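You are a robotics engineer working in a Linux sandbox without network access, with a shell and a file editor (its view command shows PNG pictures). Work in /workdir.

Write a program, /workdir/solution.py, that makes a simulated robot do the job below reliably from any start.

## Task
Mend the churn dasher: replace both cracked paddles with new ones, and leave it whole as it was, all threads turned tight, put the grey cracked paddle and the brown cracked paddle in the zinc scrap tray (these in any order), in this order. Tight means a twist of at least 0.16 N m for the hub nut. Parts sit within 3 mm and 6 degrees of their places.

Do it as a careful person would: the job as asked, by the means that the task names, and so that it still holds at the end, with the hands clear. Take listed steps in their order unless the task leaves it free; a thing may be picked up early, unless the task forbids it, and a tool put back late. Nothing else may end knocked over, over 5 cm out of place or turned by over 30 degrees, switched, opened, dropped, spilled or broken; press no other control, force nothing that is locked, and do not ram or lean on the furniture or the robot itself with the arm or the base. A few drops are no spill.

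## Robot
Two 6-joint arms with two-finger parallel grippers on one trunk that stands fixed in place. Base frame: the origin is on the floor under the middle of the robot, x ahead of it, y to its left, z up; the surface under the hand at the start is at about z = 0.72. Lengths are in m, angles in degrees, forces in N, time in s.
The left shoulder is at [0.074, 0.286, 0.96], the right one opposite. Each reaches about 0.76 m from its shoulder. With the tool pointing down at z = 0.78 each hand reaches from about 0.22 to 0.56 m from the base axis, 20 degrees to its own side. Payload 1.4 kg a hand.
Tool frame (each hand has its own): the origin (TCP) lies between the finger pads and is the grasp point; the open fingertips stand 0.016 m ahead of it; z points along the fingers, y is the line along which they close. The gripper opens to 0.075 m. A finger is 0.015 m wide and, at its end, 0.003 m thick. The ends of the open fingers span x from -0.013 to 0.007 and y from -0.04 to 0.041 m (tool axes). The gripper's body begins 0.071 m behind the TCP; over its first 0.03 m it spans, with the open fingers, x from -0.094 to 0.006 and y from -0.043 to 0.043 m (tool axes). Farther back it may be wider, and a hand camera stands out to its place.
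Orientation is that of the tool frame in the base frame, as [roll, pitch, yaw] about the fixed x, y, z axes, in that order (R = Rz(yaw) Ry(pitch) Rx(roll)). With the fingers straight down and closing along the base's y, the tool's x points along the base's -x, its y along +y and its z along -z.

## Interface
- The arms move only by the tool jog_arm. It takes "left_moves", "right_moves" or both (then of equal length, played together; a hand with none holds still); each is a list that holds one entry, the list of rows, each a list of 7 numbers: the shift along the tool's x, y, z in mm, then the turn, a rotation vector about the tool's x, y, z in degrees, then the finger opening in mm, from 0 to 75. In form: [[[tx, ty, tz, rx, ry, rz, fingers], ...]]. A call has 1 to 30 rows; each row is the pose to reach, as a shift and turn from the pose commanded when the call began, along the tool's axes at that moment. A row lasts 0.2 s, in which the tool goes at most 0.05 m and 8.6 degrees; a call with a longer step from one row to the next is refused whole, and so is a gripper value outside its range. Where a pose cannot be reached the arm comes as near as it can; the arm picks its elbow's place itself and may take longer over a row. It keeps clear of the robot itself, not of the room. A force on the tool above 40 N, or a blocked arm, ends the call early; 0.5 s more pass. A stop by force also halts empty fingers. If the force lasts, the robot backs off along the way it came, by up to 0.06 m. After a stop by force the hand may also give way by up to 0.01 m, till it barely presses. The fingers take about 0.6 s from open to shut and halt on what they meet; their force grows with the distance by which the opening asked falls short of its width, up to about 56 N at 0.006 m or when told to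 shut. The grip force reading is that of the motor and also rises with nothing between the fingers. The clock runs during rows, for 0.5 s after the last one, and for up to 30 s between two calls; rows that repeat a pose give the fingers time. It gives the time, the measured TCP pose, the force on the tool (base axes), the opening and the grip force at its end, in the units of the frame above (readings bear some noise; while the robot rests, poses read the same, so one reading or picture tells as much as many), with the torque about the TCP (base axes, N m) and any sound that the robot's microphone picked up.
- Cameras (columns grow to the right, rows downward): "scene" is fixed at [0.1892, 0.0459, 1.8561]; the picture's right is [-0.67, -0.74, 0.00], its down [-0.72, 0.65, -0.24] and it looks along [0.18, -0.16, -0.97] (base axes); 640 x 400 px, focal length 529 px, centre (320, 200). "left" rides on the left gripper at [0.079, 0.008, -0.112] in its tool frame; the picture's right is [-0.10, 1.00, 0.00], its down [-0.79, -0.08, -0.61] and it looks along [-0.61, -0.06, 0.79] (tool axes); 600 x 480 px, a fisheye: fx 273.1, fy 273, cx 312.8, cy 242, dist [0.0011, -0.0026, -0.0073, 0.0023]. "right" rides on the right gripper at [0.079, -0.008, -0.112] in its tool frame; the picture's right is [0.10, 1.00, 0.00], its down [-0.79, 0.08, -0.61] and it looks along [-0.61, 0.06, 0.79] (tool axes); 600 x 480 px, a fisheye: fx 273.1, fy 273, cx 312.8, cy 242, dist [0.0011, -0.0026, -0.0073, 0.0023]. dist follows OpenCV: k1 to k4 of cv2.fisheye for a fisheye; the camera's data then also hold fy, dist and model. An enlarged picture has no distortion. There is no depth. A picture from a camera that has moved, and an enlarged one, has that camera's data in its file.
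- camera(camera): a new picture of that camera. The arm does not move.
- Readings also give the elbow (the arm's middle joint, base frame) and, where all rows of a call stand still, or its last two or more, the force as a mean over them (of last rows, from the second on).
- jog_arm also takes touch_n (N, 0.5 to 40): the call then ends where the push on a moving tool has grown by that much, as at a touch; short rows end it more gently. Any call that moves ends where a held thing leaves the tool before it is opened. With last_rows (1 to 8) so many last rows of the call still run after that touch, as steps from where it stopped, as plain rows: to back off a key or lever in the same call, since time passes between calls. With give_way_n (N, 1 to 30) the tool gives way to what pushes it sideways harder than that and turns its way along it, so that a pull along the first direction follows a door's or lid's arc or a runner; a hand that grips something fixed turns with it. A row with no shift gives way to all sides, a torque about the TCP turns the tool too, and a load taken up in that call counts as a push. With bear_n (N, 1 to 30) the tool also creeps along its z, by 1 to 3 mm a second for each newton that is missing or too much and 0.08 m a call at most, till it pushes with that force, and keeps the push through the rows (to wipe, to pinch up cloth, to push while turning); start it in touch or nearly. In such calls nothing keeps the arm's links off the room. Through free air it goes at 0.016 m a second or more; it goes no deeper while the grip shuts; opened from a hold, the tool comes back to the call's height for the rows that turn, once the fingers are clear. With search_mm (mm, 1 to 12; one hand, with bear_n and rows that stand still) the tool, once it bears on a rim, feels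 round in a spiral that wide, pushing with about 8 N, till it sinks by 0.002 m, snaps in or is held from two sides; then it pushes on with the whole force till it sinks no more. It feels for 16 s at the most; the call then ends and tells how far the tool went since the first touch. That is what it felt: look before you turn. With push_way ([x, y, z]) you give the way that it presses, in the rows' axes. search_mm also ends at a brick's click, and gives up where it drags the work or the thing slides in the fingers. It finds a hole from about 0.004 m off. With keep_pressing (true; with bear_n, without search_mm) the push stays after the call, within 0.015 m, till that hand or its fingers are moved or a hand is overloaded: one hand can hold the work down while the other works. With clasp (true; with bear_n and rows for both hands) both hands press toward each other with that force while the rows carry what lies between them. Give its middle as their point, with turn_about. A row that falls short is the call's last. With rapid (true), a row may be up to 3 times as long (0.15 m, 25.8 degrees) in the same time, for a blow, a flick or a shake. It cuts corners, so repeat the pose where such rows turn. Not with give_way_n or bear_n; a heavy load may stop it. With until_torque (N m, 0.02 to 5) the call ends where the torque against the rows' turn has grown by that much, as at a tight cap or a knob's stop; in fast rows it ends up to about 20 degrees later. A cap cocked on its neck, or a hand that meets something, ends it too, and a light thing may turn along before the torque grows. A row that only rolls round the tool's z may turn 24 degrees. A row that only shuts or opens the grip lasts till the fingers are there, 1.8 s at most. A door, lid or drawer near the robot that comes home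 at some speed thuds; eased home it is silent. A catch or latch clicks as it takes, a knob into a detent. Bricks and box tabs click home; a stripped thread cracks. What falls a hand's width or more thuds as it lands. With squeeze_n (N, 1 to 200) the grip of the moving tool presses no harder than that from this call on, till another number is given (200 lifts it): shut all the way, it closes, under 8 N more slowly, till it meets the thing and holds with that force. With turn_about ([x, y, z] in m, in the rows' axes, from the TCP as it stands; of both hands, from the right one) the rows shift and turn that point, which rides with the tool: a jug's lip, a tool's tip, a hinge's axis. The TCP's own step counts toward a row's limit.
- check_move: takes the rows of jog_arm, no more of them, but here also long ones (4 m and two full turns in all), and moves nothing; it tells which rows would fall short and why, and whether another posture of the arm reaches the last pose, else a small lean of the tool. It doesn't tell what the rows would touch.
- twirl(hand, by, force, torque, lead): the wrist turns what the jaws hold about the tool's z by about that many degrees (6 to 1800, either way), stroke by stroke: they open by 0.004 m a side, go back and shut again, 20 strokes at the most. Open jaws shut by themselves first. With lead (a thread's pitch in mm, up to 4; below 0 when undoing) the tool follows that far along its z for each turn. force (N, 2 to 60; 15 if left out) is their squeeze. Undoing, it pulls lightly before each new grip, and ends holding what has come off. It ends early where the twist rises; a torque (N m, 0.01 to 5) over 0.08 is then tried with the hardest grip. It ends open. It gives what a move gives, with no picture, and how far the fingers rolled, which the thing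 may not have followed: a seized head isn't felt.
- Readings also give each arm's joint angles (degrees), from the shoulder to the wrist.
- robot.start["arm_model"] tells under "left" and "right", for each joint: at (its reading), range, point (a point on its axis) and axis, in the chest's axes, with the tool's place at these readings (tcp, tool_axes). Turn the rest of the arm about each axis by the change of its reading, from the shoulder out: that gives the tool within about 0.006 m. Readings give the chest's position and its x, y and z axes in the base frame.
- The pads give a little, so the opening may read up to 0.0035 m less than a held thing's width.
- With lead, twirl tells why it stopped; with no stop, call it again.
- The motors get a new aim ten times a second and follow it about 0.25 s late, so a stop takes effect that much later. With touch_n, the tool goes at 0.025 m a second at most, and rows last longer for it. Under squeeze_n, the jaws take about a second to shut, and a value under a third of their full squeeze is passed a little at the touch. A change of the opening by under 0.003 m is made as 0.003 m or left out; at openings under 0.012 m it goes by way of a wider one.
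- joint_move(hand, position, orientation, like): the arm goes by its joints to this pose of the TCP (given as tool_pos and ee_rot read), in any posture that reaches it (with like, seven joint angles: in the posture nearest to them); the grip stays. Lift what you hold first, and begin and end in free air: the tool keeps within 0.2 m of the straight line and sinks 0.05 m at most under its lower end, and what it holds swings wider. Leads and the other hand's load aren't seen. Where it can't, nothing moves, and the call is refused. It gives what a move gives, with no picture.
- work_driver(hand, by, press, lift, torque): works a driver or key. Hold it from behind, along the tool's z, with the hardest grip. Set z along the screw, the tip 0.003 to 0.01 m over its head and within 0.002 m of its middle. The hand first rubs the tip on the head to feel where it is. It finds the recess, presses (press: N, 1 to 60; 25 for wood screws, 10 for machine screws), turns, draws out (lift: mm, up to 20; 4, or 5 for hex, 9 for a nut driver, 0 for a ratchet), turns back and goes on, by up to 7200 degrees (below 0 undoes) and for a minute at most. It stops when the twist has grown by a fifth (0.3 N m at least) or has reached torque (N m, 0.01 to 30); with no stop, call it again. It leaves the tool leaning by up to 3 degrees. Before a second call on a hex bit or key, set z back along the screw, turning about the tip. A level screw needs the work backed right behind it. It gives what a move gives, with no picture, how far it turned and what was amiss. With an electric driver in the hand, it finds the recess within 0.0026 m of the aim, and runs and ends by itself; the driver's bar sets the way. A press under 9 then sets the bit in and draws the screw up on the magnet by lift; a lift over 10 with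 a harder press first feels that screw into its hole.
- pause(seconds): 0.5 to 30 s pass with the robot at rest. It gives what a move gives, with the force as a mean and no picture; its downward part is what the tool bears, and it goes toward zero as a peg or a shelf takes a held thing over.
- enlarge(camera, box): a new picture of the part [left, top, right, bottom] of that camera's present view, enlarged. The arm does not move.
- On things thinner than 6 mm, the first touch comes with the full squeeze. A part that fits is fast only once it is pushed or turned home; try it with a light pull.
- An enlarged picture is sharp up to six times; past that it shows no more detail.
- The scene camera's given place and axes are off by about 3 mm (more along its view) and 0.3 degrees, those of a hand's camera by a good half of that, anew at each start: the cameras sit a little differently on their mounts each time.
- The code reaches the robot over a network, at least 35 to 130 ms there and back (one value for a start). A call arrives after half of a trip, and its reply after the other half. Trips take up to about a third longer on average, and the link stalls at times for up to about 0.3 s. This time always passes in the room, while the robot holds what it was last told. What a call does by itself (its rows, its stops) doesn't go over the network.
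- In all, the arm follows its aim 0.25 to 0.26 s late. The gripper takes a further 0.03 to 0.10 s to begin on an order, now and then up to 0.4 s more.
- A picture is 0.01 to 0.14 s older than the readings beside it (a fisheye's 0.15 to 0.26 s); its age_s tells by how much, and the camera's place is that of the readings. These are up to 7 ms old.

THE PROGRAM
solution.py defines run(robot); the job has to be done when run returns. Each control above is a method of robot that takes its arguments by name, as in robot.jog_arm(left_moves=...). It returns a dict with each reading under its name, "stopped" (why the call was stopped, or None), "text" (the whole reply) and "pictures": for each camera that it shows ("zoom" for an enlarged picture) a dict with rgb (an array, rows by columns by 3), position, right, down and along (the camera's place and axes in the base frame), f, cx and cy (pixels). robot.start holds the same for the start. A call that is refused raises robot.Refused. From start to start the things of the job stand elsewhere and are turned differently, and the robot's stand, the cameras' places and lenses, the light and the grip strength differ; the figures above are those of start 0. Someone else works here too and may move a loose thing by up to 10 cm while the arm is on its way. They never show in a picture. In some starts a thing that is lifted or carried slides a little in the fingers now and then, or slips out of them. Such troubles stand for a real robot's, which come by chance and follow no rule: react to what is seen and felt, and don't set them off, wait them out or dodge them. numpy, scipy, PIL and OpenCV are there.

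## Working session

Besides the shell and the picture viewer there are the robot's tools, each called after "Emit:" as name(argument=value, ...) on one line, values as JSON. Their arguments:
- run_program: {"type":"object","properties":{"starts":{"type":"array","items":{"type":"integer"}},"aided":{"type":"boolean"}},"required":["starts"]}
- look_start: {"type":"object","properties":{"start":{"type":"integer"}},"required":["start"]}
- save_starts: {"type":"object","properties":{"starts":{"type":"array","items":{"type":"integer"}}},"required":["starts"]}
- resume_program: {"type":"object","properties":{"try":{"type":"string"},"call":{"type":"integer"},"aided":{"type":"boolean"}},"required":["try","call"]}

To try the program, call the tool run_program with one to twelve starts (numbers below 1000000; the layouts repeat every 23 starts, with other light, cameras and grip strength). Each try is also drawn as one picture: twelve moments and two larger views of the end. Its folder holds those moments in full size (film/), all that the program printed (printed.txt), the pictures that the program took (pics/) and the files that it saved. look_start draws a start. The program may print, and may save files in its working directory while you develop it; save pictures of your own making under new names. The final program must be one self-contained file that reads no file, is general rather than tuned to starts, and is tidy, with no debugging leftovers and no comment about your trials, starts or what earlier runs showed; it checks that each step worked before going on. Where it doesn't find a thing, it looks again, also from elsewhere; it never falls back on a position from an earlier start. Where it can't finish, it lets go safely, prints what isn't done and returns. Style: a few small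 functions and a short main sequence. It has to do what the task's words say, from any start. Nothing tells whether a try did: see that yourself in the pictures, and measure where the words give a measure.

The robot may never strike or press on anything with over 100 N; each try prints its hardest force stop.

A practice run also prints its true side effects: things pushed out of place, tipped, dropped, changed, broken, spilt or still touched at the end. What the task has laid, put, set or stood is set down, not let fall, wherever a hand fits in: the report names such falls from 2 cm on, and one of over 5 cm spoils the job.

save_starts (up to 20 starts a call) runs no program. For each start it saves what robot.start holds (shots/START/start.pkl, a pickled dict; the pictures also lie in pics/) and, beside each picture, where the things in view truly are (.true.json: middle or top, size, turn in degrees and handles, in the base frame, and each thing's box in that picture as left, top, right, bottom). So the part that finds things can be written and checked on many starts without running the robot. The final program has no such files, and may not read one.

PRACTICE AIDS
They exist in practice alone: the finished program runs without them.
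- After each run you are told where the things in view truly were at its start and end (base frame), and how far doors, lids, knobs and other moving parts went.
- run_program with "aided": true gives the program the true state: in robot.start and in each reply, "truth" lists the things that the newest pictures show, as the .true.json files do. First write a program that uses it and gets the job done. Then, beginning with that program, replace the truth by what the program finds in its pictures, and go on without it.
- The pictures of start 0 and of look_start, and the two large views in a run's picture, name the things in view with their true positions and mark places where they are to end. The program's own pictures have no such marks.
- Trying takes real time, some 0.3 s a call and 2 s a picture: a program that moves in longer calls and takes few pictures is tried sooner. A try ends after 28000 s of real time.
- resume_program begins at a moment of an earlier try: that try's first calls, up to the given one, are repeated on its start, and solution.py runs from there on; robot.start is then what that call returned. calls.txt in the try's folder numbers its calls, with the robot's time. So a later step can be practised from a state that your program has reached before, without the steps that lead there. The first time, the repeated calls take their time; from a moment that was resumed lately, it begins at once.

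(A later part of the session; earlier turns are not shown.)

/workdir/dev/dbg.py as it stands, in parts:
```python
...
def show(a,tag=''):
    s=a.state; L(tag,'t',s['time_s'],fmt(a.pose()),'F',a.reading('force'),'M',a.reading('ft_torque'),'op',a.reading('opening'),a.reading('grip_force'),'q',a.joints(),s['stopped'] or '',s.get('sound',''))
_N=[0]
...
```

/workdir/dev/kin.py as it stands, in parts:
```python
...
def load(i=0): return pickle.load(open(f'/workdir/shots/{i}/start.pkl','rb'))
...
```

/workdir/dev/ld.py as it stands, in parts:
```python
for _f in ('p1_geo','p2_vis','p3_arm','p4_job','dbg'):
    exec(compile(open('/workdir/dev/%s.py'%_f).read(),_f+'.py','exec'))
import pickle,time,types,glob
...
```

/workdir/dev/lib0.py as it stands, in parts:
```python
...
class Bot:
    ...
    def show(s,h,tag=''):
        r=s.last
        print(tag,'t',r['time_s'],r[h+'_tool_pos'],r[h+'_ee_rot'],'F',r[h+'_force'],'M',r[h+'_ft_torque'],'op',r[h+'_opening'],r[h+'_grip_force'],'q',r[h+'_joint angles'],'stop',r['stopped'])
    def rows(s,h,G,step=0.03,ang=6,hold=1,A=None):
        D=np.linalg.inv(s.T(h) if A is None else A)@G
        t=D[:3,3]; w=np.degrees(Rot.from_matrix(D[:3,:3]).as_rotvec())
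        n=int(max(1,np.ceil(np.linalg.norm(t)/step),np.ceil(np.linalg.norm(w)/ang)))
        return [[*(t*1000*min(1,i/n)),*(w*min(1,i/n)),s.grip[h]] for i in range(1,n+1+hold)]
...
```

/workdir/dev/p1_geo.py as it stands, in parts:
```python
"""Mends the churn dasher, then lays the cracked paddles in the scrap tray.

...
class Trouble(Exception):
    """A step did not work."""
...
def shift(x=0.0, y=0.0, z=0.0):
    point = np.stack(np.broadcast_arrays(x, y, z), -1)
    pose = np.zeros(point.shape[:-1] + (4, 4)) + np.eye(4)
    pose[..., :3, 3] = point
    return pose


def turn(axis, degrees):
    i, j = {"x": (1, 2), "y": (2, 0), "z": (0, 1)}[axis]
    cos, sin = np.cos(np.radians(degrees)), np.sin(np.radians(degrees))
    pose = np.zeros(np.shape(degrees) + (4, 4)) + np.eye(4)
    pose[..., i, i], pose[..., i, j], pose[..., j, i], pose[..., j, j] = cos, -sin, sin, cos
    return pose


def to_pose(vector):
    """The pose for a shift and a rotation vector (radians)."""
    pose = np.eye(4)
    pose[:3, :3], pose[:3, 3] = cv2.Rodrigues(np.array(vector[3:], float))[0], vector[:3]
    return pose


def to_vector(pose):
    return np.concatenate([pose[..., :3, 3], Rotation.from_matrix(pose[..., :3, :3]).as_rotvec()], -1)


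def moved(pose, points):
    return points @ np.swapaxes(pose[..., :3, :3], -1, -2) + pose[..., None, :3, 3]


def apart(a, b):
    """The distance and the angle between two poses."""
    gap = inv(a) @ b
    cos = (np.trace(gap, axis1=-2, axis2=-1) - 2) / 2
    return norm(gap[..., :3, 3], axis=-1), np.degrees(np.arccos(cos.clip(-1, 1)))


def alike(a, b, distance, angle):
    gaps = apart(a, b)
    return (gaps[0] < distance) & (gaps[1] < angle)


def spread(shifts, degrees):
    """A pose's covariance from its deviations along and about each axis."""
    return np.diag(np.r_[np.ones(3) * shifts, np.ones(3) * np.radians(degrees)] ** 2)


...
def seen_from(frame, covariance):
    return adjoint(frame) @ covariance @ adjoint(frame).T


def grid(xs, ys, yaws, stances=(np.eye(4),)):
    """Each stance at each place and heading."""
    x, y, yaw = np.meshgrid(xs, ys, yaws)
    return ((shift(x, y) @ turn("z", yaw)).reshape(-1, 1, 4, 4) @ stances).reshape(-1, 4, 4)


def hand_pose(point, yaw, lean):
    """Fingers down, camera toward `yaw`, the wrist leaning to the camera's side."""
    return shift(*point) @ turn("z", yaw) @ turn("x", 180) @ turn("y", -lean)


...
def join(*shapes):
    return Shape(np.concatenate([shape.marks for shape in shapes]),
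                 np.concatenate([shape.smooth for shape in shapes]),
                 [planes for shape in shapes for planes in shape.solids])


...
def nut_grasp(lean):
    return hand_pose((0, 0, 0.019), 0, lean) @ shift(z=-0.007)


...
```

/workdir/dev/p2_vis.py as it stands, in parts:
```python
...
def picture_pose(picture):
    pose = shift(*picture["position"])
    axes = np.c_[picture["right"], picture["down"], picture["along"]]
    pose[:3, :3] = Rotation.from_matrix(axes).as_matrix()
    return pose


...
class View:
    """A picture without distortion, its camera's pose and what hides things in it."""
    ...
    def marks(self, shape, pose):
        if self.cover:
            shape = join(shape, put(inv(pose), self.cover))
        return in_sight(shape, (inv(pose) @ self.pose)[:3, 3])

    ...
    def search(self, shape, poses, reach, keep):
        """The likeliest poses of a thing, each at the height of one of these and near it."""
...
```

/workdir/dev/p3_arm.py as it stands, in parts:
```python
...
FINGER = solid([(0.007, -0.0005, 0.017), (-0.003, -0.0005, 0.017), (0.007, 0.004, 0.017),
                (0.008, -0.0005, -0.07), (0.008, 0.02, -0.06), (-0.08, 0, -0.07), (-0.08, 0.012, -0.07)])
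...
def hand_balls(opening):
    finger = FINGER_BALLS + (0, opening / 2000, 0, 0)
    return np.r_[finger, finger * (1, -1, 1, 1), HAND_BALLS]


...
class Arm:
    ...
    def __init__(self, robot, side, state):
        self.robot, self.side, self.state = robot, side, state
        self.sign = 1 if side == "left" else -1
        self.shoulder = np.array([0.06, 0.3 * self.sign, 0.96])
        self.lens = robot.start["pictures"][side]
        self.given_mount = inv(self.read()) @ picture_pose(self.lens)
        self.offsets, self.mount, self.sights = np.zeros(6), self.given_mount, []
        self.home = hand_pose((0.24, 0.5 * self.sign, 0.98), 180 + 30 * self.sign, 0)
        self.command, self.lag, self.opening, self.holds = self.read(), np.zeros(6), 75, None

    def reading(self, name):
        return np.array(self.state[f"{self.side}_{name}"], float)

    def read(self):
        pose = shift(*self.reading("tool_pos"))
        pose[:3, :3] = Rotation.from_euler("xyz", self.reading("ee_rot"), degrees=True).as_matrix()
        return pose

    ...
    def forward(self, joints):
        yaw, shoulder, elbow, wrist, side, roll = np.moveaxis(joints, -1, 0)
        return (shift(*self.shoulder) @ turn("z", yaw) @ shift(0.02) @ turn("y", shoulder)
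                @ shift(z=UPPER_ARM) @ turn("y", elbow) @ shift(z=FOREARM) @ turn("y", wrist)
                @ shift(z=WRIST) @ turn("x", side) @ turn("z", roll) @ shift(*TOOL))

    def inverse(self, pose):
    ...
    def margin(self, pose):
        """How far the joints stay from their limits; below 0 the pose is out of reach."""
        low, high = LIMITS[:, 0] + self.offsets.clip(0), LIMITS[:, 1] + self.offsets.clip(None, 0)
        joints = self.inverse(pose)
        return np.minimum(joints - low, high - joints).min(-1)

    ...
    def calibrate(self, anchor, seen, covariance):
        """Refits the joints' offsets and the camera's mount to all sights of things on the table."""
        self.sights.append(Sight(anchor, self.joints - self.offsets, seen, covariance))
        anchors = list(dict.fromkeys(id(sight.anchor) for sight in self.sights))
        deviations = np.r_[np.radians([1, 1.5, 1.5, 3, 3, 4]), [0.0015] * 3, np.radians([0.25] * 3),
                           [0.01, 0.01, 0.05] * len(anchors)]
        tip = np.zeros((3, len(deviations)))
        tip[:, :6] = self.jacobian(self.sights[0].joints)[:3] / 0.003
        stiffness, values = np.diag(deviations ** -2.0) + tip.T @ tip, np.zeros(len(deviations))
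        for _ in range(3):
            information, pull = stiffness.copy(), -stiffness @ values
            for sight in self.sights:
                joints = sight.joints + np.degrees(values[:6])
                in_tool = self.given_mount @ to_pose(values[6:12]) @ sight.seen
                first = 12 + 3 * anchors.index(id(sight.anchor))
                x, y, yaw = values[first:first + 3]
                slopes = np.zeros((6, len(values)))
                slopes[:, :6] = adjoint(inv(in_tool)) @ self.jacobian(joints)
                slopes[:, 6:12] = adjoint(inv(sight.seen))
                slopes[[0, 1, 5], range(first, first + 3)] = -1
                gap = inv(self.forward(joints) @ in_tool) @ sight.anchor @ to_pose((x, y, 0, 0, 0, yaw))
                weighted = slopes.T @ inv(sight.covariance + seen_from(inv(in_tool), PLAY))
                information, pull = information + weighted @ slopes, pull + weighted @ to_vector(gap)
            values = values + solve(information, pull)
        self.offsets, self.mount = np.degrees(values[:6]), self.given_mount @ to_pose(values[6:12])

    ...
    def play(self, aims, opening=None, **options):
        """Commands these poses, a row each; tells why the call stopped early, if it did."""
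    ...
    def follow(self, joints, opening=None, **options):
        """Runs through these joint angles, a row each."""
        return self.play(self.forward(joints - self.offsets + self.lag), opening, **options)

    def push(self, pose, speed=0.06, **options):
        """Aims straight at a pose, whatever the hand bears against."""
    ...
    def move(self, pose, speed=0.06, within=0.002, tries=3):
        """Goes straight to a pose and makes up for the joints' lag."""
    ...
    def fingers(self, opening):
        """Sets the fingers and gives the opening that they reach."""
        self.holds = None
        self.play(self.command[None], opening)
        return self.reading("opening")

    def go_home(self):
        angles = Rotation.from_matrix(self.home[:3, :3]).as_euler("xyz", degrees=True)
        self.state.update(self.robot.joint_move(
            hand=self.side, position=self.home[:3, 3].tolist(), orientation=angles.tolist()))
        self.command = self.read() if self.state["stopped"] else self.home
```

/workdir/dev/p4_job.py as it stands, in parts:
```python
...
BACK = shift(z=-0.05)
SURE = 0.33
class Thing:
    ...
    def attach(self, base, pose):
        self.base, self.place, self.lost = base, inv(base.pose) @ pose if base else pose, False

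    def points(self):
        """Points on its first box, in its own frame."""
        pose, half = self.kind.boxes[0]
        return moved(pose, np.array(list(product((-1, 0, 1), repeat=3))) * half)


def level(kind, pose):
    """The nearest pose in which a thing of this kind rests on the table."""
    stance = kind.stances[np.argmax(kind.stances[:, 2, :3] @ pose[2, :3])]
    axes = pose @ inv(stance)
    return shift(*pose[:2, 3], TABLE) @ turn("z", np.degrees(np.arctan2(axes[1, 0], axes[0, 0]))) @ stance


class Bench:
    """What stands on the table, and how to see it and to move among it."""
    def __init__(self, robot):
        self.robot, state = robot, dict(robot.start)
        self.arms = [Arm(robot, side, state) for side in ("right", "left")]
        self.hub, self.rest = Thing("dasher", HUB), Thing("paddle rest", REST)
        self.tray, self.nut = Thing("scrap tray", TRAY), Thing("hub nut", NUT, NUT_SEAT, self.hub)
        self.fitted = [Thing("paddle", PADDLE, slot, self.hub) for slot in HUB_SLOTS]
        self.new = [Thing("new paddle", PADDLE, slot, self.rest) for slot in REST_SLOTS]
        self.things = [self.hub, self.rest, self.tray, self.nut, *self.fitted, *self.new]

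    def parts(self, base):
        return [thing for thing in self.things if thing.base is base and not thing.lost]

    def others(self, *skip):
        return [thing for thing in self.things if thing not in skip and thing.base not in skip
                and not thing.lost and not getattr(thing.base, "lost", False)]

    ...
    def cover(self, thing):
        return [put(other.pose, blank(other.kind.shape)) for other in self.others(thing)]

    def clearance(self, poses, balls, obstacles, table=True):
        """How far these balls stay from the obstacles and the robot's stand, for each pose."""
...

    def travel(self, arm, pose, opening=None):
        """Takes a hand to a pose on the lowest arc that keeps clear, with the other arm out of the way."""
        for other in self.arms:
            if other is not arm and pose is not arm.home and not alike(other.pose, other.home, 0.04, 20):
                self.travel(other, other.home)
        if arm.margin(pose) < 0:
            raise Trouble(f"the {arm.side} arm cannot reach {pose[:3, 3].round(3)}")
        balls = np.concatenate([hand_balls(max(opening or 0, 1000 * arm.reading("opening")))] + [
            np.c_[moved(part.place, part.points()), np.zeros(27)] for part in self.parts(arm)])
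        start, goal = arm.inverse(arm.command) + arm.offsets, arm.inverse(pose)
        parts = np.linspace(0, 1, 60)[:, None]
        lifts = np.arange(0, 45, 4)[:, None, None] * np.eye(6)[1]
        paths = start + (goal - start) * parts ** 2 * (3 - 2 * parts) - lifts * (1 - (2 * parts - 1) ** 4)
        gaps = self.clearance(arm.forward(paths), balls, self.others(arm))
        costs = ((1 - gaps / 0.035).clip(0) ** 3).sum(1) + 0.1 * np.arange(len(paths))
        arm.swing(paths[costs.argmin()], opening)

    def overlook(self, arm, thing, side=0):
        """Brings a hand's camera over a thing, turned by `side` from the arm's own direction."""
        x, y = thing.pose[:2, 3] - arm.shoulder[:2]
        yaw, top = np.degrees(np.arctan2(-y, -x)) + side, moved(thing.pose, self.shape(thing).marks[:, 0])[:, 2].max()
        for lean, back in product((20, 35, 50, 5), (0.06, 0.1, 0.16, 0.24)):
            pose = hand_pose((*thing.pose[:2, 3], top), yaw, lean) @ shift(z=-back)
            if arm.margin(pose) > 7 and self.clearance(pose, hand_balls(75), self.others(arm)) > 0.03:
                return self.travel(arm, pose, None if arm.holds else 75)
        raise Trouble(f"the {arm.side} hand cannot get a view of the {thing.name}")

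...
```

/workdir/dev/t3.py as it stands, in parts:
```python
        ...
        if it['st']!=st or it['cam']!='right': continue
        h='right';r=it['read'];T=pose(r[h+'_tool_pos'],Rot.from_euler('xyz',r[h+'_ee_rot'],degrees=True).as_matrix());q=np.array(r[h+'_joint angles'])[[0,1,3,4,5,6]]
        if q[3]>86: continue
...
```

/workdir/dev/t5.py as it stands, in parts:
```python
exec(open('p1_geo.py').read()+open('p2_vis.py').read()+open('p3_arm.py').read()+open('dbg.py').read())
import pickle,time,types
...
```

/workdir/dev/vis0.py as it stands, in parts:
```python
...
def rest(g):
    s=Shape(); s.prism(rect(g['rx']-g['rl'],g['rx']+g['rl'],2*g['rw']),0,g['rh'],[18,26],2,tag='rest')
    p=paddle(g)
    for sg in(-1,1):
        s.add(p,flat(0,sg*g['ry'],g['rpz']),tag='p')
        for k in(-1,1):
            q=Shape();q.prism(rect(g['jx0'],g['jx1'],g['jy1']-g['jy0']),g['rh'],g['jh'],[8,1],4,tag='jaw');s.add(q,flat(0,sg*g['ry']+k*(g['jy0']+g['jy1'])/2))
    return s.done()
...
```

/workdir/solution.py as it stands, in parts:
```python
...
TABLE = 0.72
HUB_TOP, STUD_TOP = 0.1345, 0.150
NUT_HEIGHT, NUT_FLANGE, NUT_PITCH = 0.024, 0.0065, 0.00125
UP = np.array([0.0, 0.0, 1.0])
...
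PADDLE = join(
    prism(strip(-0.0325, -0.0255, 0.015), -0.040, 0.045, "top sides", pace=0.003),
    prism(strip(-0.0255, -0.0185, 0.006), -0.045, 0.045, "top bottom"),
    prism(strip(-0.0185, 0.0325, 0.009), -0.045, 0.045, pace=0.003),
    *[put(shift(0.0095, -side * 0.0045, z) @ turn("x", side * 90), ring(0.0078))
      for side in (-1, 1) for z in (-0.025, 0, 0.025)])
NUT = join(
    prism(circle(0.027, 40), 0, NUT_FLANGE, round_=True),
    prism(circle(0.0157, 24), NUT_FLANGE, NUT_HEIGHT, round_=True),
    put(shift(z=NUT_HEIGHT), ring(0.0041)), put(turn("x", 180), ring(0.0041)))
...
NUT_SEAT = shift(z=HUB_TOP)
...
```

```bash
cd /workdir/dev; python3 - <<'E'
s=open('p3_arm.py').read()
s=s.replace("[0.01, 0.01, 0.05] * len(anchors)]","[0.05, 0.05, 0.3] * len(anchors)]")
open('p3_arm.py','w').write(s)
s=open('p4_job.py').read()
i=s.index('    def overlook(')
s=s[:i]+'''    def overlook(self, arm, point, side=0):
        """Brings a hand's camera over a point, turned by `side` from the arm's own direction."""
        x, y = arm.shoulder[:2] - point[:2]
        for back, lean in product((0, 0.05, 0.1, 0.2), (15, 25, 35, 50, 0)):
            pose = hand_pose(point, np.degrees(np.arctan2(y, x)) + side, lean) @ shift(z=-back)
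            if arm.margin(pose) > 7 and self.clearance(pose, self.balls(arm, 75), self.others(arm)) > 0.025:
                return self.travel(arm, pose, None if arm.holds else 75)
        raise Trouble(f"the {arm.side} hand cannot get a view of {point.round(3)}")

    def look(self, arm, thing, reach=0.02, turns=(-8, 0, 8)):
        """Finds a thing near where it is thought to be; gives the view, or None if it is not there."""
        shape, pose, middle = self.shape(thing), thing.pose, shift(*thing.pose[:3, 3])
        around = grid((-reach, reach), (-reach, reach), 0) @ pose
        view = arm.view(moved(around, shape.marks[::10, 0]).reshape(-1, 3), self.cover(thing))
        prior = seen_from(inv(pose) @ arm.pose, spread(0.0015, 0.7) if arm.sights else spread(0.004, 3.5))
        prior += seen_from(inv(pose) @ middle, spread((0.004, 0.004, 0.0005), (0.5, 0.5, 4)))
        starts = [pose] + view.search(shape, middle @ turn("z", turns) @ inv(middle) @ pose, reach, 4)
        fit = max((view.fit(shape, start, prior) for start in starts), key=lambda fit: fit.score)
        if fit.score < SURE:
            return None
        seen = inv(view.pose) @ fit.pose
        if thing in (self.hub, self.rest) and fit.score > SURE + 0.1:
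            if thing.anchor is None or not alike(pose, fit.pose, 0.01, 5):
                thing.anchor = level(thing.kind, fit.pose)
            arm.calibrate(thing.anchor, seen, fit.covariance)
        view.pose = arm.pose @ arm.mount
        thing.attach(thing.base, view.pose @ seen)
        return view

    def inspect(self, arm, part):
        """Measures how a held part lies between the fingers."""
        shape, hand = part.kind.shape, arm.pose
        view = arm.view(moved(part.pose, shape.marks[::5, 0]), [])
        prior = seen_from(inv(part.place), spread((0.003, 0.0007, 0.003), (1, 4, 1)))
        slides = [shift(z=-drop) @ hand @ turn("y", angle) @ part.place
                  for drop in (0, 0.005, 0.01) for angle in (0, -7, 7)]
        fits = [view.fit(shape, pose, prior, (16, 12, 8, 6, 4, 3, 2, 2, 1.5, 1.5)) for pose in slides]
        fit = max(fits, key=lambda fit: fit.score)
        if fit.score > fits[0].score + 0.01 or fits[0].score > 0.2:
            part.attach(arm, (fit if fit.score > fits[0].score + 0.01 else fits[0]).pose)

    def views(self, thing):
        """Ever more views of the table, with the places in each where a lost thing may be."""
        xs, ys = np.arange(0.25, 0.75, 0.11), np.arange(-0.55, 0.6, 0.11)
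        if not thing.kind.grasps:
            for arm in self.arms:
                if not alike(arm.pose, arm.home, 0.04, 20):
                    self.travel(arm, arm.home)
            picture = self.robot.camera(camera="scene")["pictures"]["scene"]
            yield View(picture, picture_pose(picture), join(*self.cover(thing), FINGER)), xs, ys
        last = thing.pose[:2, 3] if thing.place is not None else np.array([0.45, 0.0])
        spots = sorted(product((0.32, 0.52), (-0.4, -0.2, 0, 0.2, 0.4)), key=lambda spot: norm(spot - last))
        for (x, y), side in [(last, 0), (last, 50), (last, -50)] + [(spot, 0) for spot in spots]:
            arm = self.arms[int(y > 0)]
            self.overlook(arm, np.array([x, y, TABLE + 0.2]), side)
            xs, ys = np.add.outer((x, y), np.linspace(-0.16, 0.16, 5))
            yield arm.view(grid(xs, ys, 0)[:, :3, 3] + TABLE * UP, self.cover(thing)), xs, ys

    def find(self, thing):
        """Searches the table for a thing."""
        kind, shape = thing.kind, self.shape(thing)
        yaws = np.arange(0, 360 / (1 + sum(kind.twins[1:, 2, 2] > 0)), 10)
        for view, xs, ys in self.views(thing):
            poses = shift(z=TABLE) @ grid(xs, ys, yaws, kind.stances)
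            starts = view.search(shape, poses, 0.55 * (xs[1] - xs[0]), 8)
            fits = [view.fit(shape, start, seen_from(inv(start) @ shift(*start[:3, 3]), spread(
                (0.01, 0.01, 0.003), (1.5, 1.5, 8))), (4, 3, 2, 2, 1.5, 1, 1)) for start in starts]
            balls = np.c_[thing.points() * 0.7, np.zeros(27)]
            for fit in sorted(fits, key=lambda fit: -fit.score):
                if fit.score > SURE and self.clearance(fit.pose, balls, self.others(thing), False) > -0.002:
                    return thing.attach(None, level(kind, fit.pose))
        raise Trouble(f"the {thing.name} is nowhere to be seen")
'''
s=s.replace('''        balls = np.concatenate([hand_balls(max(opening or 0, 1000 * arm.reading("opening")))] + [
            np.c_[moved(part.place, part.points()), np.zeros(27)] for part in self.parts(arm)])
''','''        balls = self.balls(arm, max(opening or 0, 1000 * arm.reading("opening")))
''')
s=s.replace('''    def travel(''','''    def balls(self, arm, opening):
        held = [np.c_[moved(part.place, part.points()), np.zeros(27)] for part in self.parts(arm)]
        return np.concatenate([hand_balls(opening), *held])

    def travel(''')
open('p4_job.py','w').write(s)
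E
cat > p5_do.py <<'E'


# ---------------------------------------------------------------- moving parts

Leg = namedtuple("Leg", "arm grasp twin goals worth last")


def rise(bench, part, base):
    """How far a part has to be raised to come free of a base."""
    return 0.11 if base is bench.hub and part.kind is PADDLE else 0.045 if base else 0.03


def ease(bench, arm, part, grasp, poses, lift):
    """How comfortably a hand can take or leave a part at these poses: 0 not at all, 1 fully."""
    hands = poses @ grasp.pose
    result = (arm.margin(hands) - 7) / 15
    for way in (lambda hand: shift(z=lift) @ hand, lambda hand: hand @ BACK):
        some = result > 0
        result[some] = np.minimum(result[some], (arm.margin(way(hands[some])) - 5) / 10)
    balls, obstacles = hand_balls(grasp.opening), bench.others(part)
    for way, enough in ((np.eye(4), 0.008), (BACK, 0.02)):
        some = result > 0
        result[some] = np.minimum(result[some], bench.clearance(hands[some] @ way, balls, obstacles) / enough)
    return result.clip(0, 1) * (1 - grasp.cost)


def room(bench, part, poses):
    """The gap between a part and its surroundings at these poses."""
    return bench.clearance(poses, np.c_[part.points(), np.zeros(27)], bench.others(part), table=False)


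def free_spots(bench, part, aside):
    """Poses on the table with room around them, and how good each is."""
    spots = shift(z=TABLE) @ grid(np.arange(0.27, 0.6, 0.035), np.arange(-0.455, 0.46, 0.035),
                                  np.arange(0, 360, 30), part.kind.stances)
    worth = ((room(bench, part, spots) - 0.025) / 0.05).clip(0, 1)
    if aside:
        worth *= (0.3 + 2.5 * abs(spots[:, 1, 3])).clip(0, 1)
    return spots[worth > 0], worth[worth > 0]


def plan(bench, part, base, goals, worth, aside=False):
    """The first leg of the way to one of the goals that takes the fewest grasps."""
    holds = list(product(bench.arms, part.kind.grasps))
    if part.base in bench.arms:
        held = Grasp(inv(part.place), 75 if part.base.holds > 0.02 else 36, part.base.holds, 0)
        firsts = [(part.base, held, np.eye(4), 1)]
    else:
        twins = part.kind.twins
        eases = [ease(bench, arm, part, grasp, part.pose @ twins, rise(bench, part, part.base))
                 for arm, grasp in holds]
        firsts = [(*hold, twins[each.argmax()], each.max()) for hold, each in zip(holds, eases) if each.max() > 0]
    lift = rise(bench, part, base)
    for depth in range(4):
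        values = [first * (ease(bench, arm, part, grasp, goals, lift) * worth).max(initial=0)
                  for arm, grasp, _, first in firsts]
        if max(values, default=0) > 0 and (depth or not aside):
            return Leg(*firsts[np.argmax(values)][:3], goals, worth, depth == 0)
        onward = np.array([(ease(bench, arm, part, grasp, goals, lift) * worth).max(initial=0)
                           for arm, grasp in holds])
        goals, worth = free_spots(bench, part, aside)
        lift = rise(bench, part, None)
        worth = worth * np.max([value * ease(bench, arm, part, grasp, goals, lift)
                                for (arm, grasp), value in zip(holds, onward) if value > 0] or [0], axis=0)
        goals, worth = goals[worth > 0], worth[worth > 0]
    raise Trouble(f"no hand can move the {part.name} to its place")


def confirm(bench, arm, thing):
    """Looks at a thing and at what carries it, and searches for whichever is not there."""
    if thing.base and thing.base is not bench.tray:
        confirm(bench, arm, thing.base)
    if not bench.look(arm, thing, 0.004 if thing.base else 0.02):
        thing.lost = True
        raise Trouble(f"the {thing.name} is not where it was")


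def pick(bench, part, leg):
    arm, grasp, lift = leg.arm, leg.grasp, rise(bench, part, part.base)
    before = part.pose
    bench.travel(arm, before @ leg.twin @ grasp.pose @ BACK, grasp.opening)
    confirm(bench, arm, part)
    if not alike(before, part.pose, 0.012, 12):
        raise Trouble(f"the {part.name} has been moved")
    pose = part.pose @ leg.twin
    arm.move(pose @ grasp.pose @ shift(z=-0.025), tries=1)
    arm.move(pose @ grasp.pose)
    if abs(arm.fingers(0) - grasp.width) > 0.005:
        arm.fingers(grasp.opening)
        arm.push(arm.pose @ BACK)
        raise Trouble(f"the fingers missed the {part.name}")
    take(arm, part, pose, grasp)
    arm.push(shift(z=lift) @ arm.pose)
    bench.inspect(arm, part)


def take(arm, part, pose, grasp):
    """Notes that a part is held: the fingers have centred it, but it may lie off within their plane."""
    slip = to_vector(inv(arm.pose) @ pose @ grasp.pose) * (1, 0, 1, 0, 1, 0)
    part.attach(arm, arm.pose @ to_pose(slip) @ inv(grasp.pose))
    arm.holds = arm.reading("opening")


def release(arm, part, base, opening):
    part.attach(base, part.pose)
    arm.fingers(opening)
    arm.push(arm.pose @ BACK, 0.1)


def choose(bench, part, leg, base):
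    """The goal that suits the way the part is held best, a near one before a far one."""
    grasp = leg.grasp._replace(pose=inv(part.place))
    values = ease(bench, leg.arm, part, grasp, leg.goals, rise(bench, part, base)) * leg.worth
    distances, angles = apart(part.pose, leg.goals)
    if values.max() <= 0:
        raise Trouble(f"the {part.name} is held the wrong way")
    return leg.goals[np.argmax(values / (1 + distances + angles / 900))]


def set_down(bench, part, leg, base):
    """Puts a held part on the table or into the tray."""
    arm, goal = leg.arm, choose(bench, part, leg, base)
    bench.travel(arm, shift(z=rise(bench, part, base)) @ goal @ inv(part.place))
    bench.inspect(arm, part)
    arm.move(shift(z=0.006) @ goal @ inv(part.place), tries=1)
    arm.move(shift(z=-0.001) @ goal @ inv(part.place), 0.03, 0.0025)
    release(arm, part, base, leg.grasp.opening)
    part.attach(base, shift(*part.pose[:2, 3] - goal[:2, 3]) @ goal)
    confirm(bench, arm, part)


def mate(bench, part, leg):
    """Lowers a held part into its slot or onto the stud."""
    arm, hub = leg.arm, bench.hub
    place = inv(hub.pose) @ choose(bench, part, leg, hub)
    entry, inset = (0.0903, 0.0903) if part.kind is PADDLE else (STUD_TOP - HUB_TOP, STUD_TOP - HUB_TOP - THREAD)

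    def hand(depth):
        return hub.pose @ shift(z=entry - depth) @ place @ inv(part.place)

    def depth():
        return entry - (inv(hub.pose) @ part.pose)[2, 3] + place[2, 3]

    bench.travel(arm, hand(-0.022))
    confirm(bench, arm, hub)
    for attempt in range(4):
        arm.move(hand(-0.012), tries=1)
        bench.inspect(arm, part)
        arm.move(hand(-0.004), 0.03, 0.001)
        arm.push(hand(0.016), 0.03)
        if depth() < 0.004:
            way = (-arm.pose[2, :3]).tolist()
            arm.play(arm.command[None], bear_n=6, search_mm=5, push_way=way)
            arm.command, arm.lag = arm.read(), np.zeros(6)
        if depth() > 0.004:
            break
    else:
        arm.move(hand(-0.022), tries=1)
        raise Trouble(f"the {part.name} does not go in")
    for extra in (0.003, 0.012, 0.022):
        if depth() < inset - 0.002:
            arm.push(hand(inset + extra))
    release(arm, part, hub, leg.grasp.opening)
    part.place = shift(z=entry - inset) @ place
    confirm(bench, arm, part)


def advance(bench, part, base, goals, worth=1, aside=False):
    """Moves a part one grasp nearer to its goals; tells whether it has arrived."""
    leg = plan(bench, part, base, goals, worth, aside)
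    if part.base not in bench.arms:
        pick(bench, part, leg)
    if leg.last and base is bench.hub:
        mate(bench, part, leg)
    else:
        set_down(bench, part, leg, base if leg.last else None)
    return leg.last or aside


def persist(bench, step, *args):
    """Repeats a step until it reports that it is done, finding again whatever gets lost."""
    problem = Trouble("it takes too many grasps")
    for _ in range(9):
        try:
            for thing in bench.things:
                if thing.base in bench.arms and not thing.base.holds:
                    thing.attach(None, thing.pose)
                    thing.lost = True
                if thing.lost:
                    bench.find(thing)
            if step(bench, *args):
                return
        except Trouble as trouble:
            problem = trouble
    raise problem


# ---------------------------------------------------------------- the nut

def stroke_path(bench):
    """The arm, its grasp, and its poses for the longest anticlockwise stroke on the seated nut."""
    seat = bench.hub.pose @ NUT_SEAT
    for half, arm, lean in product(range(105, 25, -5), bench.arms, (18, 24, 12, 30)):
        x, y, _ = moved(inv(seat), arm.shoulder[None])[0]
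        yaws = np.degrees(np.arctan2(y, x)) + np.linspace(-half, half, int(np.ceil(half / 11.7)) + 1)
        hands = seat @ turn("z", yaws) @ nut_grasp(lean)
        if arm.margin(shift(z=[[0], [0.02]]) @ hands).min() > 4:
            return arm, NUT.grasps[1]._replace(pose=nut_grasp(lean)), hands, half / 180 * NUT_PITCH
    raise Trouble("no hand can turn the nut")


def nut_height(bench, arm):
    """How far the nut stands above its seat."""
    nut, seat = bench.nut, bench.hub.pose @ NUT_SEAT
    view = arm.view(moved(seat @ shift(z=[0, 0.016]), NUT.shape.marks[::5, 0]).reshape(-1, 3), bench.cover(nut))
    fit = max((view.fit(NUT.shape, seat @ shift(z=z), spread((0.001, 0.001, 0.003), 1), (12, 8, 6, 4, 3, 2, 2, 1.5))
               for z in (0, 0.004, 0.008, 0.012)), key=lambda fit: fit.score)
    if fit.score < 0.25:
        nut.lost = True
        raise Trouble("the nut is not on its stud")
    height = (inv(seat) @ fit.pose)[2, 3]
    nut.place = shift(z=height) @ NUT_SEAT
    return height


def reach_nut(bench, arm, hands):
    """Brings the open fingers around the nut at the start of a stroke; gives the nut's height."""
    middle = hands[len(hands) // 2]
    bench.travel(arm, middle @ shift(z=-0.04), 60)
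    confirm(bench, arm, bench.hub)
    height = nut_height(bench, arm)
    arm.move(shift(z=height + 0.002) @ middle, tries=1)
    return height


def stroke(arm, hands, height, lift, **options):
    """Turns the open hand back to the first pose, grips the nut there and turns it through the others."""
    joints = arm.inverse(shift(z=height) @ hands)
    here = abs(joints[:, 5] - arm.joints[5]).argmin()
    arm.follow(joints[here::-1], 60, rapid=True)
    if apart(arm.pose, shift(z=height) @ hands[0])[0] > 0.004:
        arm.move(shift(z=height) @ hands[0], tries=1)
    else:
        arm.lag = arm.lag + 0.7 * (joints[0] - arm.joints)
    start = arm.pose[2, 3]
    aims = arm.inverse(shift(z=height + lift * np.linspace(0, 2, len(hands)).clip(0, 1)) @ hands)
    aims = arm.forward(aims - arm.offsets)
    aims[0] = arm.command
    stopped = arm.play(aims, 27, rapid=True, **options)
    if abs(arm.reading("opening") - 0.0305) > 0.002:
        arm.fingers(75)
        arm.push(arm.pose @ BACK)
        raise Trouble("the fingers lost the nut")
    return arm.pose[2, 3] - start, stopped


def unscrew(bench):
    """Undoes the nut and lifts it off the stud."""
    arm, grasp, hands, gain = stroke_path(bench)
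    height = reach_nut(bench, arm, hands)
    for _ in range(int(1.6 * THREAD / gain)):
        risen, _ = stroke(arm, hands, height, 0.016 if height + 2 * gain > THREAD else 0.003)
        if risen > 0.005:
            take(arm, bench.nut, arm.pose @ inv(grasp.pose), grasp)
            arm.fingers(0)
            arm.holds = grasp.width
            arm.push(shift(z=0.018) @ hands[-1])
            bench.travel(arm, shift(z=0.035) @ hands[-2] @ shift(z=-0.005))
            bench.inspect(arm, bench.nut)
            return
        height = min(THREAD, height + gain)
    raise Trouble("the nut does not come off")


def tighten(bench):
    """Runs the nut down and tightens it, reading the twist against that of the free-running nut."""
    arm, grasp, hands, gain = stroke_path(bench)
    hands, twists = hands[::-1], []
    height = reach_nut(bench, arm, hands)
    for _ in range(int(1.4 * THREAD / gain)):
        _, stopped = stroke(arm, hands, max(height, 0), -0.005, until_torque=0.25)
        height -= gain
        if stopped or height < -0.0015:
            break
        twists.append(arm.reading("ft_torque")[2])
    arm.fingers(60)
    height = reach_nut(bench, arm, hands)
    if height > 0.0012:
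        return False
    arm.move(hands[len(hands) // 2])
    arm.fingers(0)
    free, pose, tight = np.median(twists or [0.15]), arm.pose, 0
    axis = shift(*bench.hub.pose[:2, 3])
    for angle in range(8, 70, 4):
        arm.push(axis @ turn("z", -angle) @ inv(axis) @ pose)
        if arm.reading("ft_torque")[2] > free + 0.33:
            tight = True
            break
    arm.fingers(60)
    arm.push(arm.pose @ BACK)
    return tight


# ---------------------------------------------------------------- the steps

def colour(view, shape, pose, points):
    """The colour of the middling one of these points, on a log scale."""
    pixels = view.pixels(moved(inv(view.pose) @ pose, points)).round().astype(int)
    x, y = pixels.clip(0, view.size - 1).T
    return np.median(view.image[y, x], axis=0)


def study(bench, thing, sides):
    """Looks at the dasher or the rest from several sides, which calibrates the arm beside it."""
    arm, views = bench.arms[int(thing.pose[1, 3] > 0)], []
    top = moved(thing.pose, bench.shape(thing).marks[:, 0])[:, 2].max()
    for side in sides:
        bench.overlook(arm, np.r_[thing.pose[:2, 3], top + 0.05], side)
        views.append(bench.look(arm, thing, 0.03, (-8, -4, 0, 4, 8, 176, 180, 184)[:8 if thing is bench.rest else 5]))
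        if not views[-1]:
            thing.lost = True
            raise Trouble(f"the {thing.name} is not where it was")
    return views


def pick_out_cracked(bench):
    """The two fitted paddles whose colour differs most from the hub's wood."""
    views, hub = study(bench, bench.hub, (-55, 0, 55)), bench.hub
    strip_ = np.c_[np.linspace(-0.012, 0.028, 21), np.zeros(21), np.full(21, 0.045)]
    tones = np.mean([[colour(view, None, paddle.pose, strip_) for paddle in bench.fitted] for view in views], 0)
    oddness = norm(tones - tones[tones[:, 0].argmax()], axis=1)
    bench.cracked = [bench.fitted[k] for k in np.argsort(-oddness)[:2]]
    bench.slots = [paddle.place for paddle in bench.cracked]
    for paddle in bench.cracked:
        paddle.name = "cracked paddle"
    return True


def nut_goals(bench):
    return bench.hub.pose @ NUT_SEAT @ NUT.twins


def take_off_nut(bench):
    if bench.nut.base is bench.hub:
        unscrew(bench)
    return not bench.nut.base or advance(bench, bench.nut, bench.hub, nut_goals(bench), aside=True)


def tray_goals(bench, paddle):
    """Poses for a paddle flat in the tray, best toward its ends, which leaves room for the other."""
    places = TRAY_FLOOR @ grid(np.linspace(-0.055, 0.055, 12), np.linspace(-0.03, 0.03, 7),
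                               np.arange(0, 360, 15), PADDLE.stances[1:])
    goals = bench.tray.pose @ places
    worth = ((room(bench, paddle, goals) - 0.004) / 0.006).clip(0, 1) * (0.1 + abs(places[:, 0, 3]) / 0.06)
    return goals[worth > 0], worth[worth > 0]


def take_out(bench, paddle):
    return not paddle.base or advance(bench, paddle, bench.tray, *tray_goals(bench, paddle), aside=True)


def fit_new(bench, paddle, slot):
    if paddle.base is bench.rest and bench.rest.anchor is None:
        study(bench, bench.rest, (-45, 45))
    return advance(bench, paddle, bench.hub, (bench.hub.pose @ slot)[None])


def screw_on_nut(bench):
    if bench.nut.base is not bench.hub and not advance(bench, bench.nut, bench.hub, nut_goals(bench)):
        return False
    return tighten(bench)


def scrap(bench, paddle):
    return advance(bench, paddle, bench.tray, *tray_goals(bench, paddle))


def run(robot):
    bench = Bench(robot)
    for arm in bench.arms:
        arm.go_home()
    persist(bench, pick_out_cracked)
    persist(bench, take_off_nut)
    for paddle in bench.cracked:
        persist(bench, take_out, paddle)
    for paddle, slot in zip(bench.new, bench.slots):
        persist(bench, fit_new, paddle, slot)
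    persist(bench, screw_on_nut)
    for paddle in bench.cracked[::-1]:
        persist(bench, scrap, paddle)
    for arm in bench.arms:
        bench.travel(arm, arm.home)
E
cat > mock.py <<'E'
# kinematic dry run: truth in place of vision, to test planning on all layouts
for _f in ('p1_geo','p2_vis','p3_arm','p4_job','p5_do'):
    exec(compile(open('/workdir/dev/%s.py'%_f).read(),_f+'.py','exec'))
import pickle,json,glob,sys,time,types
np.set_printoptions(precision=3,suppress=True,linewidth=170)
def fmt(T):
    e=Rotation.from_matrix(T[:3,:3]).as_euler('xyz',degrees=True); return '[%.0f %.0f %.0f|%.0f %.0f %.0f]'%(*T[:3,3]*1e3,*e)
V='-v' in sys.argv
class Robot:
    class Refused(Exception): pass
    def __init__(s,st):
        s.start=pickle.load(open(f'/workdir/shots/{st}/start.pkl','rb'));s.s={k:v for k,v in s.start.items() if k!='pictures'};s.t=0;s.calls=0;s.pics=0;s.minclear=1;s.minmargin=99;s.turns=THREAD;s.h=0
        T=[t for f in glob.glob(f'/workdir/shots/{st}/pics/*.true.json') for t in json.load(open(f))['things']];s.truth={}
        for t in T:
            n={'hub nut':'dasher'}.get(t['name'],t['name'])
            if n in('dasher','scrap tray','paddle rest'): s.truth[n]=shift(*t.get('centre',t.get('top'))[:2],TABLE)@turn('z',t['yaw']+(90 if n=='paddle rest' else 0))
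        if 'paddle rest' not in s.truth:
            P={tuple(t['centre']):t['yaw'] for t in T if t['name']=='paddle' and t['centre'][1]>0};s.truth['paddle rest']=shift(*np.mean(list(P),0)[:2],TABLE)@turn('z',list(P.values())[0])
    def set(s,h,T):
        s.s[h+'_tool_pos']=T[:3,3].tolist();s.s[h+'_ee_rot']=Rotation.from_matrix(T[:3,:3]).as_euler('xyz',degrees=True).tolist()
    def joint_move(s,hand,position,orientation):
        s.s[hand+'_tool_pos']=position;s.s[hand+'_ee_rot']=orientation;s.t+=3;return dict(s.s,stopped=None)
    def jog_arm(s,rapid=False,until_torque=None,**k):
        h='left' if 'left_moves' in k else 'right';rows=k[h+'_moves'][0];a=[a for a in B.arms if a.side==h][0];assert 0<len(rows)<=30
        C=a.command;P=np.array([C]+[C@to_pose(np.array(r[:6])*np.repeat([1e-3,np.pi/180],3)) for r in rows]);d,g=apart(P[:-1],P[1:]);f=3 if rapid else 1
        assert d.max()<=.05*f and g.max()<=8.6*f,(d,g)
        s.minmargin=min(s.minmargin,a.margin(P).min())
        if rapid and rows[-1][6] not in(27,) and sys._getframe(3).f_code.co_name=='swing':
            c=B.clearance(P,B.balls(a,rows[-1][6] or 1000*s.s[h+'_opening']),B.others(a)).min()
            if c<s.minclear: s.minclear=c;s.where=sys._getframe(5).f_code.co_name
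        op=rows[-1][6];stop=None;E=P[-1];s.s[h+'_ft_torque']=[0,0,.1]
        if op==27:
            op=30.5;dy=(a.inverse(P[-1])-a.inverse(P[0]))[5]
            s.h-=dy/360*NUT_PITCH
            if s.h<THREAD: E=shift(z=P[0][2,3]-E[2,3])@E
            if s.h<0: s.h=0;stop='torque'
            s.h=min(s.h,THREAD)
        elif op==0:
            fr=sys._getframe(1);op=1000*s.s[h+'_opening']
            while fr and 'grasp' not in fr.f_locals: fr=fr.f_back
            if fr and not a.holds: op=1000*fr.f_locals['grasp'].width
            if fr and fr.f_code.co_name=='tighten': s.s[h+'_ft_torque']=[0,0,.5]
        s.s[h+'_opening']=op/1000;s.set(h,E);s.t+=.2*len(rows)+.62;s.calls+=1
        return dict(s.s,stopped=stop)
def find(self,thing):
    if thing.name in R.truth: thing.attach(None,R.truth[thing.name])
    else: raise Exception('lost '+thing.name)
def look(self,arm,thing,*a):
    R.pics+=1;thing.anchor=1;return True
def inspect(*a): R.pics+=1
Bench.find,Bench.look,Bench.inspect=find,look,inspect
def nut_height(bench,arm): R.pics+=1;bench.nut.place=shift(z=R.h)@NUT_SEAT;return R.h
def pick_out_cracked(bench):
    study(bench,bench.hub,(-55,0,55));bench.cracked=sorted(bench.fitted,key=lambda p:p.pose[0,3])[:2];bench.slots=[p.place for p in bench.cracked]
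    for p in bench.cracked: p.name='cracked'
    return True
_init=Bench.__init__
def init(s,r):
    global B;_init(s,r);B=s
Bench.__init__=init
_adv,_choose,_T=advance,choose,Trouble.__init__
def choose(bench,part,leg,base):
    g=_choose(bench,part,leg,base);v=ease(bench,leg.arm,part,leg.grasp._replace(pose=inv(part.place)),g[None],rise(bench,part,base))[0]
    R.legs+='%s%s%d '%(part.name[:2],leg.arm.side[0].upper(),min(9,v*10))
    if V: print('   ',part.name,leg.arm.side,'w',leg.grasp.width,'lean %.0f'%np.degrees(np.arcsin((g@inv(part.place))[2,0])),fmt(g),leg.last,'ease %.2f'%v,leg.arm.inverse(g@inv(part.place)).round(0))
    return g
def tinit(s,*a): _T(s,*a);R.legs+='!(%s) '%a
Trouble.__init__=tinit
if __name__=='__main__':
  for st in [int(a) for a in sys.argv[1:] if a.isdigit()] or range(23):
    R=Robot(st);R.legs='';t0=time.time()
    try: run(R);ok='ok'
    except Trouble as e: ok='FAIL'
    print(st,ok,'t %.0f calls %d pics %d cpu %.1f clear %.0f(%s) margin %.0f'%(R.t,R.calls,R.pics,time.time()-t0,R.minclear*1e3,R.where,R.minmargin),R.legs[:260],flush=True)
E
python3 mock.py -v 3 11
```

```text
    hub nut right w 0.031 lean -18 [445 -420 720|0 0 -120] False ease 1.00 [-19.  43.  86.  47. -18. -78.]
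    cracked right w 0.009 lean -20 [585 -385 765|0 0 150] False ease 1.00 [-8. 59. 45. 57.  7. 20.]
    cracked right w 0.009 lean -20 [340 -350 765|0 0 150] False ease 1.00 [ -9.  11. 126.  25.   7.  20.]
    new paddle left w 0.009 lean -20 [305 210 765|0 0 -90] False ease 1.00 [-18.  11. 124.  39.  19.  71.]
    new paddle right w 0.009 lean -30 [423 -262 809|0 0 -135] True ease 0.88 [  1.  15. 108.  34. -20. -40.]
    new paddle left w 0.009 lean -20 [305 210 765|0 0 -90] False ease 1.00 [-18.  11. 124.  39.  19.  71.]
    new paddle right w 0.009 lean -30 [423 -198 809|0 0 135] True ease 0.88 [23. 22. 97. 48. 28. 65.]
    hub nut right w 0.031 lean -18 [455 -230 854|0 0 -120] True ease 1.00 [  9.  26.  80.  62. -14. -50.]
    cracked right w 0.065 lean -28 [343 5 730|90 3 -128] True ease 0.70 [55. 47. 84. 49. 28. 94.]
    cracked right w 0.065 lean -62 [375 315 765|0 0 150] False ease 0.70 [64. 70. 48.  1.  3.  2.]
    cracked left w 0.065 lean -28 [289 -73 730|90 3 172] True ease 0.70 [-54.  40.  98.  19.  17.  41.]
3 ok t 374 calls 183 pics 64 cpu 2.6 clear 2(unscrew) margin 11 !(it takes too many grasps) !(it takes too many grasps) huR9 !(it takes too many grasps) crR9 !(it takes too many grasps) crR9 !(it takes too many grasps) neL9 neR8 !(it takes too many grasps) neL9 neR8 !(it takes too many grasps) huR9 !(it takes too many gras
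    hub nut right w 0.031 lean -18 [550 -455 720|0 0 -120] False ease 1.00 [-19.  68.  38.  71. -18. -78.]
    cracked right w 0.009 lean -20 [375 -280 765|0 0 150] False ease 1.00 [  6.  17. 117.  30.  12.  34.]
    cracked right w 0.009 lean -20 [410 -420 765|0 0 150] False ease 1.00 [-18.  25. 105.  30.   4.  11.]
    new paddle left w 0.009 lean -20 [340 140 765|0 0 -60] False ease 1.00 [-29.  19. 114.  30.  10.  30.]
    new paddle right w 0.009 lean -20 [523 -248 809|0 0 135] True ease 0.77 [ 8. 42. 65. 61. 16. 52.]
    new paddle left w 0.009 lean -20 [340 140 765|0 0 -60] False ease 1.00 [-29.  19. 114.  30.  10.  30.]
    new paddle right w 0.009 lean -20 [523 -312 809|0 0 -135] True ease 0.77 [ -3.  41.  67.  59. -15. -47.]
    hub nut right w 0.031 lean -18 [555 -280 854|0 0 -135] True ease 1.00 [  1.  49.  44.  74. -12. -42.]
    cracked right w 0.065 lean -28 [489 -93 730|90 3 -118] True ease 0.70 [31. 49. 80. 33. 22. 56.]
11 FAIL t 337 calls 174 pics 56 cpu 9.8 clear 2(reach_nut) margin 4 !(it takes too many grasps) !(it takes too many grasps) huR9 !(it takes too many grasps) crR9 !(it takes too many grasps) crR9 !(it takes too many grasps) neL9 neR7 !(it takes too many grasps) neL9 neR7 !(it takes too many grasps) huR9 !(it takes too many gras
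```

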